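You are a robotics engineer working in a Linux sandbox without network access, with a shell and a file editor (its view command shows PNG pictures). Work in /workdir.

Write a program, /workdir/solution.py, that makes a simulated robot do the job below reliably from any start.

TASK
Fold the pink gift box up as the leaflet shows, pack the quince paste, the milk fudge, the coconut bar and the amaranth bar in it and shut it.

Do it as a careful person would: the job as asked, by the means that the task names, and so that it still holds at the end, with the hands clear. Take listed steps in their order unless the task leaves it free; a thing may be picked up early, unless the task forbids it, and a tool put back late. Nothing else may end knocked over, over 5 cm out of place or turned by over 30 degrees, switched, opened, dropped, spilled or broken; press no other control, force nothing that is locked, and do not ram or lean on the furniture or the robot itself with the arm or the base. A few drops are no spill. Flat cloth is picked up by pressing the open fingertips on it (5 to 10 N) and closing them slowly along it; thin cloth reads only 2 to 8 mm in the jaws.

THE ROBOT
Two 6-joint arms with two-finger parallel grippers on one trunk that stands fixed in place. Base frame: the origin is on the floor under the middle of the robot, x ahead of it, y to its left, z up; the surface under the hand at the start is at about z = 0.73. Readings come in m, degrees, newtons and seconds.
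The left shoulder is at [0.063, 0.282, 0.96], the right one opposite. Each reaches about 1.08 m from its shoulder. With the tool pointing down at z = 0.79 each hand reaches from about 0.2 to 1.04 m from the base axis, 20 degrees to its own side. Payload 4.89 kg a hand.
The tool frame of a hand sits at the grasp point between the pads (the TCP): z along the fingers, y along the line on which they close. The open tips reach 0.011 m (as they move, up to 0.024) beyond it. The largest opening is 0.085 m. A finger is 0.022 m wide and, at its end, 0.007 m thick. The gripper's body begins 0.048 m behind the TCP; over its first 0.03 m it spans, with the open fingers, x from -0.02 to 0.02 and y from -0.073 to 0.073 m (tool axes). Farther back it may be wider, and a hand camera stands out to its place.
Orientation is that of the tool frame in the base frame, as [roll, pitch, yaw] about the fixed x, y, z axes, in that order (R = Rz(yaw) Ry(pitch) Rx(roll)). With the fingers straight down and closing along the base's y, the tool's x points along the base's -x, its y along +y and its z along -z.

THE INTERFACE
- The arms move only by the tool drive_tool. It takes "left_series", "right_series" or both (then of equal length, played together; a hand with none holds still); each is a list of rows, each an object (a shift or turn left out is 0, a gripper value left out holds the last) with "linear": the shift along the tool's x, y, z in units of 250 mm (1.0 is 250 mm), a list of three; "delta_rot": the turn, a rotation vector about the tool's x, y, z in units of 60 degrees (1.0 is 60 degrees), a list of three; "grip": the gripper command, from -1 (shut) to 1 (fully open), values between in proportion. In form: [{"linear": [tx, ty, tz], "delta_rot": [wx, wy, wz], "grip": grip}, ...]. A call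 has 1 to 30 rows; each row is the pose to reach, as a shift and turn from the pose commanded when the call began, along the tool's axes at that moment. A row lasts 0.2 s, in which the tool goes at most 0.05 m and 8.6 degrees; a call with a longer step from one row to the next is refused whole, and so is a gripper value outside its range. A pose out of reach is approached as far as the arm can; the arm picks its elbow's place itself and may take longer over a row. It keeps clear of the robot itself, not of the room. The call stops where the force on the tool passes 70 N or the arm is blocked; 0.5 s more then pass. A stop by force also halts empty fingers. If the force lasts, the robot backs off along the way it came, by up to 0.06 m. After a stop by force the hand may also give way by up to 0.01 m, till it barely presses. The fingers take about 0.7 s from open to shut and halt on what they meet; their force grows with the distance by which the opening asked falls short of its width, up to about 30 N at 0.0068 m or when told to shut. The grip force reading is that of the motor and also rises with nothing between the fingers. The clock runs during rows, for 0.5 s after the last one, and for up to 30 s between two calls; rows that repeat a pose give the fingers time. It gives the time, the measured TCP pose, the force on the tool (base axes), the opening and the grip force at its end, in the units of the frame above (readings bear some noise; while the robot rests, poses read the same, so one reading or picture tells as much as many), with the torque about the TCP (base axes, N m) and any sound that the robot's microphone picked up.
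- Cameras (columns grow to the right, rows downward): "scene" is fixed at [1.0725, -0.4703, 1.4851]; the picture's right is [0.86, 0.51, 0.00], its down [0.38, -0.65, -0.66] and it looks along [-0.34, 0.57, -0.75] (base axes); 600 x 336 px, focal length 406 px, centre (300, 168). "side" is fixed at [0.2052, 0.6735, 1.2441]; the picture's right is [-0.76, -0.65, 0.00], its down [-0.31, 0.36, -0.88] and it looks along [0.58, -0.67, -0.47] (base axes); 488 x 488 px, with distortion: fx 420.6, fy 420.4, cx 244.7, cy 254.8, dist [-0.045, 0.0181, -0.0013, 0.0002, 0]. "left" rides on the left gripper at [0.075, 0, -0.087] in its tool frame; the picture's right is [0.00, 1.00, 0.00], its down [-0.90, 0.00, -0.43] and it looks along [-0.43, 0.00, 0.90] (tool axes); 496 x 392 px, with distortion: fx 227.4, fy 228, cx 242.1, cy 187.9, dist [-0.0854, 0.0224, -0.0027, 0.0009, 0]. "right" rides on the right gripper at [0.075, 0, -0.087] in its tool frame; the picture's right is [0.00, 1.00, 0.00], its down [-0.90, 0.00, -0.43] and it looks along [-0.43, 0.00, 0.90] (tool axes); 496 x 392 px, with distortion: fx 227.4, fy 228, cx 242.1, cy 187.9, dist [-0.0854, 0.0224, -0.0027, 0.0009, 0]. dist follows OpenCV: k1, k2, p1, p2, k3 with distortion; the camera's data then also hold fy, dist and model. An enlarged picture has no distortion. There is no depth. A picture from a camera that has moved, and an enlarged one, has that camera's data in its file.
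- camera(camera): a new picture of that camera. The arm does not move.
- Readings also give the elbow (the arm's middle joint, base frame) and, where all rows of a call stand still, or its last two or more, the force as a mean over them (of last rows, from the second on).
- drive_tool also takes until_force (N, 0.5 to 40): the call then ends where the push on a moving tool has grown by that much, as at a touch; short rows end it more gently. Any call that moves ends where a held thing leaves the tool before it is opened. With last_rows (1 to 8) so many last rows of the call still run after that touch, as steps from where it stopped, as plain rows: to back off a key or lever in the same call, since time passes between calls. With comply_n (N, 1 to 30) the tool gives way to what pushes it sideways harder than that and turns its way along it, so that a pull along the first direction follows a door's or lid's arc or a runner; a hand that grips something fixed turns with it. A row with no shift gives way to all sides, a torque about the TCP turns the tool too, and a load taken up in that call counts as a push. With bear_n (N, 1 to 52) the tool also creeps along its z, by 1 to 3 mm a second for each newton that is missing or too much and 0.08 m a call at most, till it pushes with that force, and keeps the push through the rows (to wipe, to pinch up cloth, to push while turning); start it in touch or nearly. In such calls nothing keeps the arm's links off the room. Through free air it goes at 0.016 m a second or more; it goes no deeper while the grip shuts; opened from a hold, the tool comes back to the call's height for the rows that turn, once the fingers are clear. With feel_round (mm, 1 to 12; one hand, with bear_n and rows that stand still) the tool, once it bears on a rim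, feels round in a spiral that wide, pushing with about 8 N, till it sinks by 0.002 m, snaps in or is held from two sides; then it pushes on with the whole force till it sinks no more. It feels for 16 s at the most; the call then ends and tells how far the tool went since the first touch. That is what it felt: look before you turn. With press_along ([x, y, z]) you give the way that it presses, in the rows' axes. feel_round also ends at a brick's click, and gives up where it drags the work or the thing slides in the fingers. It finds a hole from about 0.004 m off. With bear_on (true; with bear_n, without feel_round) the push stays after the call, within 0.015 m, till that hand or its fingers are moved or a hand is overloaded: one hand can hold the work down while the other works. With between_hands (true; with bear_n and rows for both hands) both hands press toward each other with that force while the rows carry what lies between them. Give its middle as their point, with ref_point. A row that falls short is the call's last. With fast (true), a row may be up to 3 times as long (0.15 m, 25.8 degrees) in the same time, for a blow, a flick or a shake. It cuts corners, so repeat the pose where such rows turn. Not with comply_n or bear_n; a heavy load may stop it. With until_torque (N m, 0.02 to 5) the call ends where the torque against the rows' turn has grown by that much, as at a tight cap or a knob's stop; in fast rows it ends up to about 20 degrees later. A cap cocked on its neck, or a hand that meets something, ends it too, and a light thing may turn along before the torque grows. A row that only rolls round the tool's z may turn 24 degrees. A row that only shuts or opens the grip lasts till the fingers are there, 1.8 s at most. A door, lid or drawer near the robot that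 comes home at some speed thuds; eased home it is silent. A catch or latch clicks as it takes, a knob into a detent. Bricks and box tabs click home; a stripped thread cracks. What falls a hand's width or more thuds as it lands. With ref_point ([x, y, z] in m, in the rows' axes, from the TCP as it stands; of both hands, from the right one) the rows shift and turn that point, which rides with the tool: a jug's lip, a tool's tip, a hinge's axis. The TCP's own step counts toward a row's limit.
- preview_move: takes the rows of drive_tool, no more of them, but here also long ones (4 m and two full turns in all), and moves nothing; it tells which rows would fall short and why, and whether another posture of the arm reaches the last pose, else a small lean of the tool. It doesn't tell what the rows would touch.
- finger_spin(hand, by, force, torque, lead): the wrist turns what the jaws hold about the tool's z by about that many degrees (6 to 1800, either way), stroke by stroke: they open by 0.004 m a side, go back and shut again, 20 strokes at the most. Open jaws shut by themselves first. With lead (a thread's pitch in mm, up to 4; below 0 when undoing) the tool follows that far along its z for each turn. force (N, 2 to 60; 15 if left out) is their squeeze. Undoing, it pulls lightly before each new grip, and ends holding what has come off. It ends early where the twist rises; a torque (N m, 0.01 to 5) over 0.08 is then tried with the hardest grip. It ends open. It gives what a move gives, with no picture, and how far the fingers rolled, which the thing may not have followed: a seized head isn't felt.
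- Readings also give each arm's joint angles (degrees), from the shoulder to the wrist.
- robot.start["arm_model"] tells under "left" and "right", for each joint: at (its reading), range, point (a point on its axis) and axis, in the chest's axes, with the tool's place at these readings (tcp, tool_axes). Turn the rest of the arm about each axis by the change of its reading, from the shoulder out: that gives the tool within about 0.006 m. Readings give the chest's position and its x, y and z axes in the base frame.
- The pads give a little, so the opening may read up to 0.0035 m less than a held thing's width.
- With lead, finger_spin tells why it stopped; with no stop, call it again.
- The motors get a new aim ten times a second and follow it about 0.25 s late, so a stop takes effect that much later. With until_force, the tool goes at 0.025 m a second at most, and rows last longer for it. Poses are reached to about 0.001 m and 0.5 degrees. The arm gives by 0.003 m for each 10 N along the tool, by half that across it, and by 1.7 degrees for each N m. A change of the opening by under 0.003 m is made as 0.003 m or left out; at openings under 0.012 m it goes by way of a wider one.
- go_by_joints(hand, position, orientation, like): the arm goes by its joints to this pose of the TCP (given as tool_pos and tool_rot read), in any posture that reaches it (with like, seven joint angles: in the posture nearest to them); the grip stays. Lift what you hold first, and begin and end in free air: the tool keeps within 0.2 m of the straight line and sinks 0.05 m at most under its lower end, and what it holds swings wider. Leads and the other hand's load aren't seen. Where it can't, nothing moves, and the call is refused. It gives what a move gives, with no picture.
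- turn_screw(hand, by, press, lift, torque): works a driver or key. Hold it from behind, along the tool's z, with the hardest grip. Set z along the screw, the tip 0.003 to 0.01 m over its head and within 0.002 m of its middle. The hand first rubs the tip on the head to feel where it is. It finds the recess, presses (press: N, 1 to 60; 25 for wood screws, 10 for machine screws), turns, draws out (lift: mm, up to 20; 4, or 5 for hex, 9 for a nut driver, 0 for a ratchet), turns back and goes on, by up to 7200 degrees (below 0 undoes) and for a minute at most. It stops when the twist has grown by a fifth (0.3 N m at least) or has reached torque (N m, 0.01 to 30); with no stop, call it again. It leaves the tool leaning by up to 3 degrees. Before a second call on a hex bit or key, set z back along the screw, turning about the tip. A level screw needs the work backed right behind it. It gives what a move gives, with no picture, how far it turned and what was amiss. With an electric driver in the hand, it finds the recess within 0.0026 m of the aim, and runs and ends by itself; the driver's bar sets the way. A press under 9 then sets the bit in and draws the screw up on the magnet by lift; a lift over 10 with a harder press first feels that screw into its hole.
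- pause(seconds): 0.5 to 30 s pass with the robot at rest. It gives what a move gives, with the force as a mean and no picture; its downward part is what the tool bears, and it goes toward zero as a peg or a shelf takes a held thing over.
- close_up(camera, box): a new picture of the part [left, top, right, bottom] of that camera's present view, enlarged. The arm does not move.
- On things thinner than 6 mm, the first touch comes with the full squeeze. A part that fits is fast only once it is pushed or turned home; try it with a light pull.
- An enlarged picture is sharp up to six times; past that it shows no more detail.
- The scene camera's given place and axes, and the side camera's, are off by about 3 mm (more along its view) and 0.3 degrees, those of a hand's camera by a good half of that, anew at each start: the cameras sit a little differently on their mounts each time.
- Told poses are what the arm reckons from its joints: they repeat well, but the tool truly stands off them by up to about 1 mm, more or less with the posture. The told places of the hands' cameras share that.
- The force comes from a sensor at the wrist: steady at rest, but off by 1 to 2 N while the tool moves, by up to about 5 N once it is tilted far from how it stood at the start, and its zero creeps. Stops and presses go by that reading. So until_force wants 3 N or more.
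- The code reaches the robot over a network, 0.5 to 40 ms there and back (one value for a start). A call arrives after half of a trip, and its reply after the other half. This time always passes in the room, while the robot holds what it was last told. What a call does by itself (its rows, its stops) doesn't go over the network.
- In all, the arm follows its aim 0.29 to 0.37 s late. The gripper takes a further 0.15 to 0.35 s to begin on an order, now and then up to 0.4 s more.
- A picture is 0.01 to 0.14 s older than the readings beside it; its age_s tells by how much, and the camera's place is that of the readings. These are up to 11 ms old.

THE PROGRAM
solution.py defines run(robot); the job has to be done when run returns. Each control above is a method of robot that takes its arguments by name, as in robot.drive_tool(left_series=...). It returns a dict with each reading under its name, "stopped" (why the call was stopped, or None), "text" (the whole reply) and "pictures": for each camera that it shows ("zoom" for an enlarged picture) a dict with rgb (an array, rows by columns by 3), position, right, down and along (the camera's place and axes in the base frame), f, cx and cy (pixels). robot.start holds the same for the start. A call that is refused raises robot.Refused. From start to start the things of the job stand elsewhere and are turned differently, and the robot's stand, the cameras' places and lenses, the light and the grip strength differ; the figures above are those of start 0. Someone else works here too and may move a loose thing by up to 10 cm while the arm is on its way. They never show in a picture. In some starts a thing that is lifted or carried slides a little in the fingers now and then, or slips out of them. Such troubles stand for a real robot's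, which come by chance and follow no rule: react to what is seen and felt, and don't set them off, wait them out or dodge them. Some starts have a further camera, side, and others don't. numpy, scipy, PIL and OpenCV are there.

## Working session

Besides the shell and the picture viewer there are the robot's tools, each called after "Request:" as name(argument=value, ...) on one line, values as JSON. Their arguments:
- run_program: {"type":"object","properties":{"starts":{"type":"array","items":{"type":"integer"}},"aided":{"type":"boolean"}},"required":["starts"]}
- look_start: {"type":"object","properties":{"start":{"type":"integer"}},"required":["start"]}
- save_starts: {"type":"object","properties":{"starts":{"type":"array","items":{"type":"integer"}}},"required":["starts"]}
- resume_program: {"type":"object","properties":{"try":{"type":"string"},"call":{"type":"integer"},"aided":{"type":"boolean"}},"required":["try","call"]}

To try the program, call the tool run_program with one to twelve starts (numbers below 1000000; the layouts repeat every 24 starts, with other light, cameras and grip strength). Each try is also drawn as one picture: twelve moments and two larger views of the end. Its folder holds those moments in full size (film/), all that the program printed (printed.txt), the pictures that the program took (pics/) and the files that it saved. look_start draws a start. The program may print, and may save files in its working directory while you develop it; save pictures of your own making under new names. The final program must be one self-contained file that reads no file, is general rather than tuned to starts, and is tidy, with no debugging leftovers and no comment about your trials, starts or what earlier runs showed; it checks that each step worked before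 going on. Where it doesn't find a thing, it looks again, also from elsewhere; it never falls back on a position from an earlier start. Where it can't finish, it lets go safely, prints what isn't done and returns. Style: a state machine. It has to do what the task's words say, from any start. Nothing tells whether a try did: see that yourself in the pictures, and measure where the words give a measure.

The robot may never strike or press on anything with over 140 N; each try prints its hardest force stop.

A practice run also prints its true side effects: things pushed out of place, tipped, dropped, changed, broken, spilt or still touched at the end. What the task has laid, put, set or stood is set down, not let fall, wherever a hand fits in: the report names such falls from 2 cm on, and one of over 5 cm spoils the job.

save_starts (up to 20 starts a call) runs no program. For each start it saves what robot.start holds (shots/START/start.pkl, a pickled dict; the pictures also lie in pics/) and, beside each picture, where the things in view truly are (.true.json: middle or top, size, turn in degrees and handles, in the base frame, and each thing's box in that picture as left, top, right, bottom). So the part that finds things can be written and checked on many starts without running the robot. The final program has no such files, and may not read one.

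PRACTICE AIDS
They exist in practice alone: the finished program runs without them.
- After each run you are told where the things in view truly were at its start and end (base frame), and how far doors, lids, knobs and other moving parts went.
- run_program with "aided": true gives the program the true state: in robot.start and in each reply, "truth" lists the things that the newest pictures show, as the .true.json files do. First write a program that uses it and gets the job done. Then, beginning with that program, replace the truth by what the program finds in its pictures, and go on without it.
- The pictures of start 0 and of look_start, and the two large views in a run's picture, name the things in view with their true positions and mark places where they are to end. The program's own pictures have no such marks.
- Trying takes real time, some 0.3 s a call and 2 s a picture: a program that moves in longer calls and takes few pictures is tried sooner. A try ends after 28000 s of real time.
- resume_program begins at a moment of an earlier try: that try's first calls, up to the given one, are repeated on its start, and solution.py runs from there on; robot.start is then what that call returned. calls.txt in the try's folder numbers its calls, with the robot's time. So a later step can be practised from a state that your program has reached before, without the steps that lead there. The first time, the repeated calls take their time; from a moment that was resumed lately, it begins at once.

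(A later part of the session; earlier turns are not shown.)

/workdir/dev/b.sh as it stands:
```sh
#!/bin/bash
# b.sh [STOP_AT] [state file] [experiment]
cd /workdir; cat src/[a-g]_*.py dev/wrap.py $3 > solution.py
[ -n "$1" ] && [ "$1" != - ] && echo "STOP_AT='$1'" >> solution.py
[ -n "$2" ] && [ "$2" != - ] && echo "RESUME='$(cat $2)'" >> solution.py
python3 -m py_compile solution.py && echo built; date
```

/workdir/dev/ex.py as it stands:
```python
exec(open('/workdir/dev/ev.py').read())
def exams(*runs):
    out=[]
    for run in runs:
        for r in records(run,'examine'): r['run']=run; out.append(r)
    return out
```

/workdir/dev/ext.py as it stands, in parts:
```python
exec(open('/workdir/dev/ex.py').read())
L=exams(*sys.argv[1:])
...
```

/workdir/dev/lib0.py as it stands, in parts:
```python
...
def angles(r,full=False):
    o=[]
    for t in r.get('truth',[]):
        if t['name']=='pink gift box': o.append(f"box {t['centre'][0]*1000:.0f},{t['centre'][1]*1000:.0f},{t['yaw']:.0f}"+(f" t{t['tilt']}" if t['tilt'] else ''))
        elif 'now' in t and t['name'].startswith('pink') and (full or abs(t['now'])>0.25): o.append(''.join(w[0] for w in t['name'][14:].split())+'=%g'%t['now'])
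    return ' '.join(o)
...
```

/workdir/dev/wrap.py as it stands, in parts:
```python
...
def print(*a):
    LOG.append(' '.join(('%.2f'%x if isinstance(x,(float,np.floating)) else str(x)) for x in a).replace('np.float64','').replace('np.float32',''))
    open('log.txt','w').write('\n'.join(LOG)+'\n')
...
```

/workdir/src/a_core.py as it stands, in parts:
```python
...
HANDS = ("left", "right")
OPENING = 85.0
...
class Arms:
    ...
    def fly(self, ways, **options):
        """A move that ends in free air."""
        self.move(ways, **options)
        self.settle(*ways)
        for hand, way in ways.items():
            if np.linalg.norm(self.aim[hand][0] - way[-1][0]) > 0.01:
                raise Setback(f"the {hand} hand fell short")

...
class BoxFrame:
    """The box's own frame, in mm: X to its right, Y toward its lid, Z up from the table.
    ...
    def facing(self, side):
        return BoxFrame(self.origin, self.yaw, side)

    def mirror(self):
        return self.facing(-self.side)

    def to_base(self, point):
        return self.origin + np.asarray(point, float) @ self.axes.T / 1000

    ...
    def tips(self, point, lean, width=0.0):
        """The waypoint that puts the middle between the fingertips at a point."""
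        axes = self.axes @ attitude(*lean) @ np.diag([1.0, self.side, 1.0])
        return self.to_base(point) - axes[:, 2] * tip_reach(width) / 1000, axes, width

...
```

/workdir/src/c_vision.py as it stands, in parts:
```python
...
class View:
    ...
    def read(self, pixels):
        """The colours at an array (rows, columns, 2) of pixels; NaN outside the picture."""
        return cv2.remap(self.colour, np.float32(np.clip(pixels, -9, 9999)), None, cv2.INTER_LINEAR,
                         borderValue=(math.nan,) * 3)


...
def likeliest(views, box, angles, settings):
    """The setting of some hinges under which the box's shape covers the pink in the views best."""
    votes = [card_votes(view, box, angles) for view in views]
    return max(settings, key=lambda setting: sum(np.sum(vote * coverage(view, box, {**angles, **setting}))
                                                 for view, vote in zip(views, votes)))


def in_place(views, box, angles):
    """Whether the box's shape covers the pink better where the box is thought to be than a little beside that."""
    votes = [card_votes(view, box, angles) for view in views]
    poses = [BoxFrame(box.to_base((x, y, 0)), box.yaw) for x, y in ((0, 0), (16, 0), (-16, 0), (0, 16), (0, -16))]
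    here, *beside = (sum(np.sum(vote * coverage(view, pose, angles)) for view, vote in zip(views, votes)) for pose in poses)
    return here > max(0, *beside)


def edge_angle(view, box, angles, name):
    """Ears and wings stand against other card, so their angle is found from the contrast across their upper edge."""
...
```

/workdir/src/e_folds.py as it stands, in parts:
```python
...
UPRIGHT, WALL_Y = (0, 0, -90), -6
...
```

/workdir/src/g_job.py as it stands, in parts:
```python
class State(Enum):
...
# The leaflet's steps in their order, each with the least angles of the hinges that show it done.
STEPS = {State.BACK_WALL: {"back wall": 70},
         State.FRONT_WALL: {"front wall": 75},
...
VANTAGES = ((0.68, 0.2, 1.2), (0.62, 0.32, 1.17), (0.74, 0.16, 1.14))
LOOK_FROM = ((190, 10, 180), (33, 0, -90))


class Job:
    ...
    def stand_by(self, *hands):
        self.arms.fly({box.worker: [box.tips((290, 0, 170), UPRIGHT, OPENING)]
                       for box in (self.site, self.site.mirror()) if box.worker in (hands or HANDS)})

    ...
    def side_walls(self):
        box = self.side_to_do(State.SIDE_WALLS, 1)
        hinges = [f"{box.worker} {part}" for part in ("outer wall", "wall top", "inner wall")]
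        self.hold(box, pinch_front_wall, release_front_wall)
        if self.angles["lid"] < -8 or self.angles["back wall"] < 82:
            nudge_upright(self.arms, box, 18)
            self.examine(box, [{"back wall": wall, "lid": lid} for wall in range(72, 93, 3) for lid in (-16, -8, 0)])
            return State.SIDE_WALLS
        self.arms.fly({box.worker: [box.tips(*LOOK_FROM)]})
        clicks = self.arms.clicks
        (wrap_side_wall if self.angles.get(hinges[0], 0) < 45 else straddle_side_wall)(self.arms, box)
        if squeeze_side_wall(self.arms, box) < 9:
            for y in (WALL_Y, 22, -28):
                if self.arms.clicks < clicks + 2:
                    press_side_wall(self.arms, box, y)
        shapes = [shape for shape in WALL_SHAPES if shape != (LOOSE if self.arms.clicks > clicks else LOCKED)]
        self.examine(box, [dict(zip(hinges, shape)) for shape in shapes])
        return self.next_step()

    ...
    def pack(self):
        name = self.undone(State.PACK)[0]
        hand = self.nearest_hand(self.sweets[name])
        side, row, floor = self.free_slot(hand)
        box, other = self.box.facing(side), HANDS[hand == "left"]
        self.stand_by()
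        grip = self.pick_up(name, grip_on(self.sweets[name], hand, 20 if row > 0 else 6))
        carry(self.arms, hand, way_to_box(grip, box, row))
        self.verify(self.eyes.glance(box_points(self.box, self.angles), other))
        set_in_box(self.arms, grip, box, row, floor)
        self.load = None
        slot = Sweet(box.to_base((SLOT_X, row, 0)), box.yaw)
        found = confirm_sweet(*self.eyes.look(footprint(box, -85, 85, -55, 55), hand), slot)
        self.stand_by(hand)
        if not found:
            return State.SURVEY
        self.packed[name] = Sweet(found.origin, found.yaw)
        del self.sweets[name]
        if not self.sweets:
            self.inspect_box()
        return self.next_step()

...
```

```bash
        json.dump(REC,open('looks.json','w'),default=float)
        return views
    job.eyes.glance=logged_look
    pick=job.pick_up
    def logged_pick(name,grip):
        g=None
        try: g=pick(name,grip); return g
        finally:
            t=spy.T.get(name); print(f'   pick {spy.n}',name[:3],grip.hand[0],int(grip.span),grip.tilt,f'w={job.arms.width(grip.hand):.1f} F={job.arms.squeeze(grip.hand)}',t and (t['centre'],t['yaw']),g and t and g.from_base(t['centre'])[:2].round())
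    job.pick_up=logged_pick
    hold=job.hold
    def logged_hold(box,take,release):
        new=box.holder not in job.holds
        hold(box,take,release)
        if new and 'pinch' in take.__name__: print(f'   {take.__name__} w={job.arms.width(box.holder):.1f} F={job.arms.squeeze(box.holder)}')
    job.hold=logged_hold
'''+s[b:]
a=s.index("            print(f'[{spy.t:.0f}s #{spy.n}] {st.name}'"); b=s.index("        setattr(job,st.name.lower(),wrapper)")
s=s[:a]+'''            n0,A0,P0=spy.n,dict(job.angles),set(job.packed); r=None
            try: r=f(); return r
            finally:
                t=spy.T.get('pink gift box'); e=t and job.box.from_base(t['centre'])
                ch={k:v for k,v in job.angles.items() if A0.get(k)!=v}
                def ta(k):
                    t=[t for t in spy.truth if t['name'][14:].replace('lid wing','wing').replace('tuck flap','flap')==k]; return '%.0f'%t[0]['now'] if t else '?'
                o=[f'#{n0} {st.name} {spy.t:.0f}s {job.box.origin[0]*1000:.0f},{job.box.origin[1]*1000:.0f},{job.box.yaw:.1f}',(f"e({e[0]:.0f},{e[1]:.0f},{wrapped(t['yaw']-job.box.yaw):.0f})" if t else '')]
                o+=[''.join(w[0] for w in k.split())+f'={v:.0f}/{ta(k)}' for k,v in ch.items()]
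                if st is State.SURVEY and job.site and n0<3: o+=['site',(job.site.origin[:2]*1000).round(),job.site.side,' '.join(f"{n[:3]}{w.score:.2f}"+(f"e{np.linalg.norm(w.origin[:2]-spy.T[n]['centre'][:2])*1000:.0f}" if n in spy.T else '') for n,w in job.sweets.items())]
                for n in set(job.packed)-P0: w=job.packed[n]; o+=[n[:3],job.box.from_base(w.origin)[:2].round(),round(wrapped(w.yaw-job.box.yaw,180)),n in spy.T and (job.box.from_base(spy.T[n]['centre']).round(),spy.T[n]['tilt'])]
                print(*o)
'''+s[b:]
s=s.replace("def __init__(s,r,start): s.r=r;","def __init__(s,r,start): s.Refused=r.Refused; s.r=r;")
s=s.replace("""print(f'   ! {s.n}','/'.join(fr[-2:]),r.get('stopped') or '',*extra)""","""print(f'   ! {s.n}','/'.join(fr[-2:]),(r.get('stopped') or '').replace('; the commanded pose is now the measured one','').replace('stopped in ',''),*extra,*([f"{h[0]}:z{r[h+'_tool_pos'][2]:.3f} w{r[h+'_gripper_width']*1000:.1f} F{r[h+'_grip_force']}" for h in HANDS if h+'_series' in k] if r.get('stopped') else []))""")
s=s.replace("        d[k]=v\n","        elif k=='packed': v=('SW',{n:(w.origin,w.yaw,w.score,w.tint) for n,w in v.items()})\n        elif k=='holds': v=('HO',{h:(f.__name__,pose_of(b)) for h,(f,b) in v.items()})\n        elif k=='visits': v=('VI',{a.name:b for a,b in v.items()})\n        d[k]=v\n")
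s=s.replace("        if isinstance(v,BoxFrame): v=('BF'","        if k=='load': v=None\n        if isinstance(v,BoxFrame): v=('BF'")
s=s.replace("            elif v[0]=='ST': v=State[v[1]]","            elif v[0]=='HO': v={h:(globals()[f],BoxFrame(*b)) for h,(f,b) in v[1].items()}\n            elif v[0]=='VI': v=Counter({State[a]:b for a,b in v[1].items()})")
s=s.replace("    except Exception: print(traceback.format_exc()[-900:])","    except Exception: print(traceback.format_exc()[-600:])")
open('/workdir/dev/wrap.py','w').write(s)
E
dev/b.sh; python3 -m pyflakes solution.py 2>&1 | head; cat dev/chk.py | head -70
```

```text
built
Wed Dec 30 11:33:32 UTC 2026
python3.13: No module named pyflakes
"""dry run of the fold motions against the offline geometry: chk.py [limit] [x_e y_e dy]"""
import sys,glob,traceback; sys.path.insert(0,'/workdir/dev')
import geo, numpy as np
from scipy.spatial.transform import Rotation as Rot
for f in sorted(glob.glob('/workdir/src/[a-e]_*.py')): exec(compile(open(f).read(),f,'exec'))
LIM=float(sys.argv[1]) if len(sys.argv)>1 else 6
XE,YE,DY=map(float,sys.argv[2:5]) if len(sys.argv)>4 else (570,-339,335)
CARDCHK=len(sys.argv)<=4
def world(Q):
    """distance of base points (mm) from the furniture"""
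    b=lambda lo,hi:geo.sdist(Q,np.array(lo,float),np.array(hi,float))
    return {'table':b((XE,YE,600),(XE+700,YE+1000,730)),'blue':b((XE-75,YE-900,650),(XE+700,YE,731)),'mill':b((XE+160,YE+720,700),(XE+300,YE+900,850)),
     'disc':b((XE+255,YE+615,700),(XE+345,YE+705,755)),'leaf':((XE+410-Q[:,0])*0.87+(Q[:,2]-730)*0.5)}
LOW=[]
class Fake:
    def __init__(s):
        s.p={'left':np.array([.6,.3,1.05]),'right':np.array([.6,-.3,1.05])}; s.R={h:attitude(0,0,180) for h in s.p}; s.w={h:0. for h in s.p}; s.t=0
        s.ang={}; s.active=(); s.box=None; s.q={h:None for h in s.p}; s.start=s.read(); s.n=0; s.links={}
    def read(s):
        r={'time':s.t,'stopped':None,'text':'','pictures':{}}
        for h in s.p: r.update({h+'_tool_pos':s.p[h].copy(),h+'_tool_rot':Rot.from_matrix(s.R[h]).as_euler('xyz',degrees=True),h+'_ft_force':[0,0,0],h+'_ft_torque':[0,0,0],h+'_gripper_width':s.w[h]/1000,h+'_grip_force':0})
        return r
    def tool(s,h):
        B=turn(UP,s.box.yaw); R=B.T@s.R[h]
        return (B.T@(s.p[h]-s.box.origin)*1000+R[:,2]*geo.reach(s.w[h]),R,s.w[h])
    def drive_tool(s,**kw):
        s.n+=1; ser={h:kw[h+'_series'] for h in s.p if h+'_series' in kw}; p0=dict(s.p);R0=dict(s.R); worst={}
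        F=geo.frames(s.ang); C={n:(geo.samples(n)@F[n][0].T+F[n][1])[::2] for n in geo.PAN if n not in s.active and np.abs(F[n][0]-np.eye(3)).max()>1e-6}
        def note(k,v,i):
            if v<worst.get(k,(1e9,))[0]: worst[k]=(v,i)
        N=len(next(iter(ser.values())))
        for i in range(N):
            pa=dict(s.p);Ra=dict(s.R); pb={};Rb={}
            for h,rows in ser.items():
                row=rows[i]; pb[h]=p0[h]+R0[h]@np.array(row['linear'])*0.25; Rb[h]=R0[h]@Rot.from_rotvec(np.array(row['delta_rot'])*60,degrees=True).as_matrix()
                if 'grip' in row: s.w[h]=(row['grip']+1)*42.5
            k=max(1,int(max(np.linalg.norm(pb[h]-pa[h]) for h in ser)/0.012)) if CARDCHK else 1
            for j in range(1,k+1):
                for h in ser: s.p[h]=pa[h]+(pb[h]-pa[h])*j/k; s.R[h]=Ra[h]@Rot.from_rotvec(Rot.from_matrix(Ra[h].T@Rb[h]).as_rotvec()*j/k).as_matrix()
                for h in ser:
                    tip,R,w=s.tool(h); G=geo.gboxes(w)
                    if CARDCHK:
                      for n,P in C.items():
                        Q=(P-tip)@R
                        if np.abs(Q[:,:2]).max(1).min()>120: continue
                        for g,lo,hi in G: note((h[0],n),geo.sdist(Q,lo,hi).min()-0.8,(i,g))
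                    for g,P in geo.gpts(w):
                        Q=s.box.facing(1).to_base(P@R.T+tip)*1000
                        if j==k: LOW.append(np.c_[Q[Q[:,2]<730+60]-(XE+21,YE+DY,730),np.full((Q[:,2]<730+60).sum(),s.n)])
                        for n,d in world(Q).items():
                            if not(n=='table' and g in('pad','sup') and d.min()>0): note((h[0],n),d.min()-(0 if n=='table' else 10),(i,g))
            if CARDCHK: b=geo.between(s.tool('left'),s.tool('right')); note(('both',''),b[0]-6,(i,b[1],b[2]))
            for h in ser:
                q=geo.ARM[h].ik(s.p[h],s.R[h],s.q[h])
                if q is None: note((h[0],'IK'),-1,(i,)); continue
                s.q[h]=q; P=geo.ARM[h].fk(q)[2]*1000; ax=s.p[h]*1000+s.R[h][:,2]*((P[4]-s.p[h]*1000)@s.R[h][:,2])
                note((h[0],'limit'),min((q-geo.ARM[h].rng[:,0]).min(),(geo.ARM[h].rng[:,1]-q).min()),(i,int(np.minimum(q-geo.ARM[h].rng[:,0],geo.ARM[h].rng[:,1]-q).argmin())))
                note((h[0],'sing'),abs(np.sin(np.radians(q[4])))*57-10,(i,))
                s.links[h]=L=np.vstack([np.linspace(a,b,6) for a,b in((P[2],P[3]),(P[3],P[4]),(P[4],ax))])
                for n,d in world(L).items(): note((h[0],'arm-'+n),d.min()-58-10,(i,int(d.argmin())))
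                if C: note((h[0],'arm-card'),np.linalg.norm(s.box.facing(1).from_base(L/1000)[:,None]-np.vstack(list(C.values()))[::9],axis=2).min()-58,(i,))
            if len(s.links)==2: note(('arms',''),np.linalg.norm(s.links['left'][:,None]-s.links['right'],axis=2).min()-116-10,(i,))
        s.t+=0.2*N+0.5
        bad=[f"{k[0]}:{k[1]} {v[0]:.0f}{v[1]}" for k,v in worst.items() if v[0]<LIM]
        if bad:
            fr=[f for f in traceback.extract_stack() if '/src/' in f.filename and f.name not in('move','fly','grip','bear','run')]
            print(f"{s.n} {'/'.join(f'{f.name}:{f.lineno}' for f in fr)} N={N}",'; '.join(bad).replace("'",''))
        return s.read()
    def pause(s,seconds): s.t+=seconds; return s.read()
fake=Fake(); a=Arms(fake); fake.box=b=BoxFrame(((XE+21)/1000,(YE+DY)/1000,.73),-90); L=b.facing(-1)
```

```bash
cd /workdir; python3 - <<'E'
s=open('src/g_job.py').read()
s=s.replace('''        box, other = self.box.facing(side), HANDS[hand == "left"]
        self.stand_by()
''','''        box, own = self.box.facing(side), self.box.facing(1 if hand == "right" else -1)
        self.arms.fly({hand: [own.tips(*STAND_BY)], own.holder: [own.mirror().tips(*LOOK_FROM)]})
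''')
s=s.replace("self.angles), other))","self.angles), own.holder))")
s=s.replace('''        self.arms.fly({box.worker: [box.tips((290, 0, 170), UPRIGHT, OPENING)]
                       for box in''','''        self.arms.fly({box.worker: [box.tips(*STAND_BY)] for box in''')
s=s.replace("LOOK_FROM = ((190, 10, 180), (33, 0, -90))\n","LOOK_FROM = ((190, 10, 180), (33, 0, -90))\nSTAND_BY = ((290, 0, 170), UPRIGHT, OPENING)\n")
s=s.replace('''        if self.angles["lid"] < -8 or self.angles["back wall"] < 82:''','''        if (self.angles["lid"] < -8 or self.angles["back wall"] < 82) and self.visits[State.SIDE_WALLS] <= 2:''')
open('src/g_job.py','w').write(s)
E
python3 - <<'E'
exec(open('/workdir/dev/ex.py').read())
L=exams('runs/045_start0','runs/045_start17','runs/045_start2','runs/043_start9'); o=[]
for r in L:
    v=r['view']; b=r['b']; h=r['hand']; A=dict(r['angles']); 
    T=r['tang']
    if abs(A.get('back wall',0))>0: A['back wall']=4*round(T['back wall']/4); A['lid']=-16 if T['lid']<-8 else (0 if A['lid']<80 else 90)
    sh=[in_place([v],BoxFrame(b.to_base((x,y,0)),b.yaw),A) for x,y in ((25,0),(-25,0),(0,25),(0,-25),(60,60),(-90,0))]
    o.append(f"{r['run'][14:]}/{r['n']}:{int(in_place([v],b,A))}{sum(sh) or ''}"+(f" w{edge_angle(v,b,A,h+' wing')}/{T.get(h+' wing',0):.0f}" if r['n']>260 else ''))
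print(' '.join(o))
r=exams('runs/044_start9')[-1]; r2=exams('runs/043_start9')[-1]
S=[{"lid": 90, "flap": 90}] + [{"lid": lid, "flap": 52} for lid in range(0, 75, 4)]+ [{"lid": lid, "flap": 96} for lid in range(70, 85, 4)]
for q in (r,r2): print(likeliest([q['view']],q['b'],q['angles'],S))
E
dev/b.sh
```

```text
0/170:1 0/180:1 0/187:1 0/198:1 0/205:1 0/216:1 0/224:1 0/238:1 0/245:1 0/258:1 0/264:1 w12/0 17/129:1 17/139:1 17/146:1 17/157:1 17/164:1 17/175:1 17/183:1 17/198:1 17/205:1 17/218:1 17/224:1 2/156:1 2/166:1 2/173:1 2/184:1 2/191:1 2/202:1 2/210:1 2/225:0 2/232:1 2/246:1 2/252:1 9/183:1 9/193:1 9/200:1 9/211:1 9/218:1 9/229:1 9/237:1 9/250:1 9/257:1 9/270:1 w9/0 9/276:1 w9/0 9/350:1 w9/0 9/359:1 w87/81 9/370:1 w87/84 9/380:1 w90/81 9/391:1 w123/88
{'lid': 90, 'flap': 90}
{'lid': 60, 'flap': 52}
built
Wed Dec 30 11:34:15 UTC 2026
```

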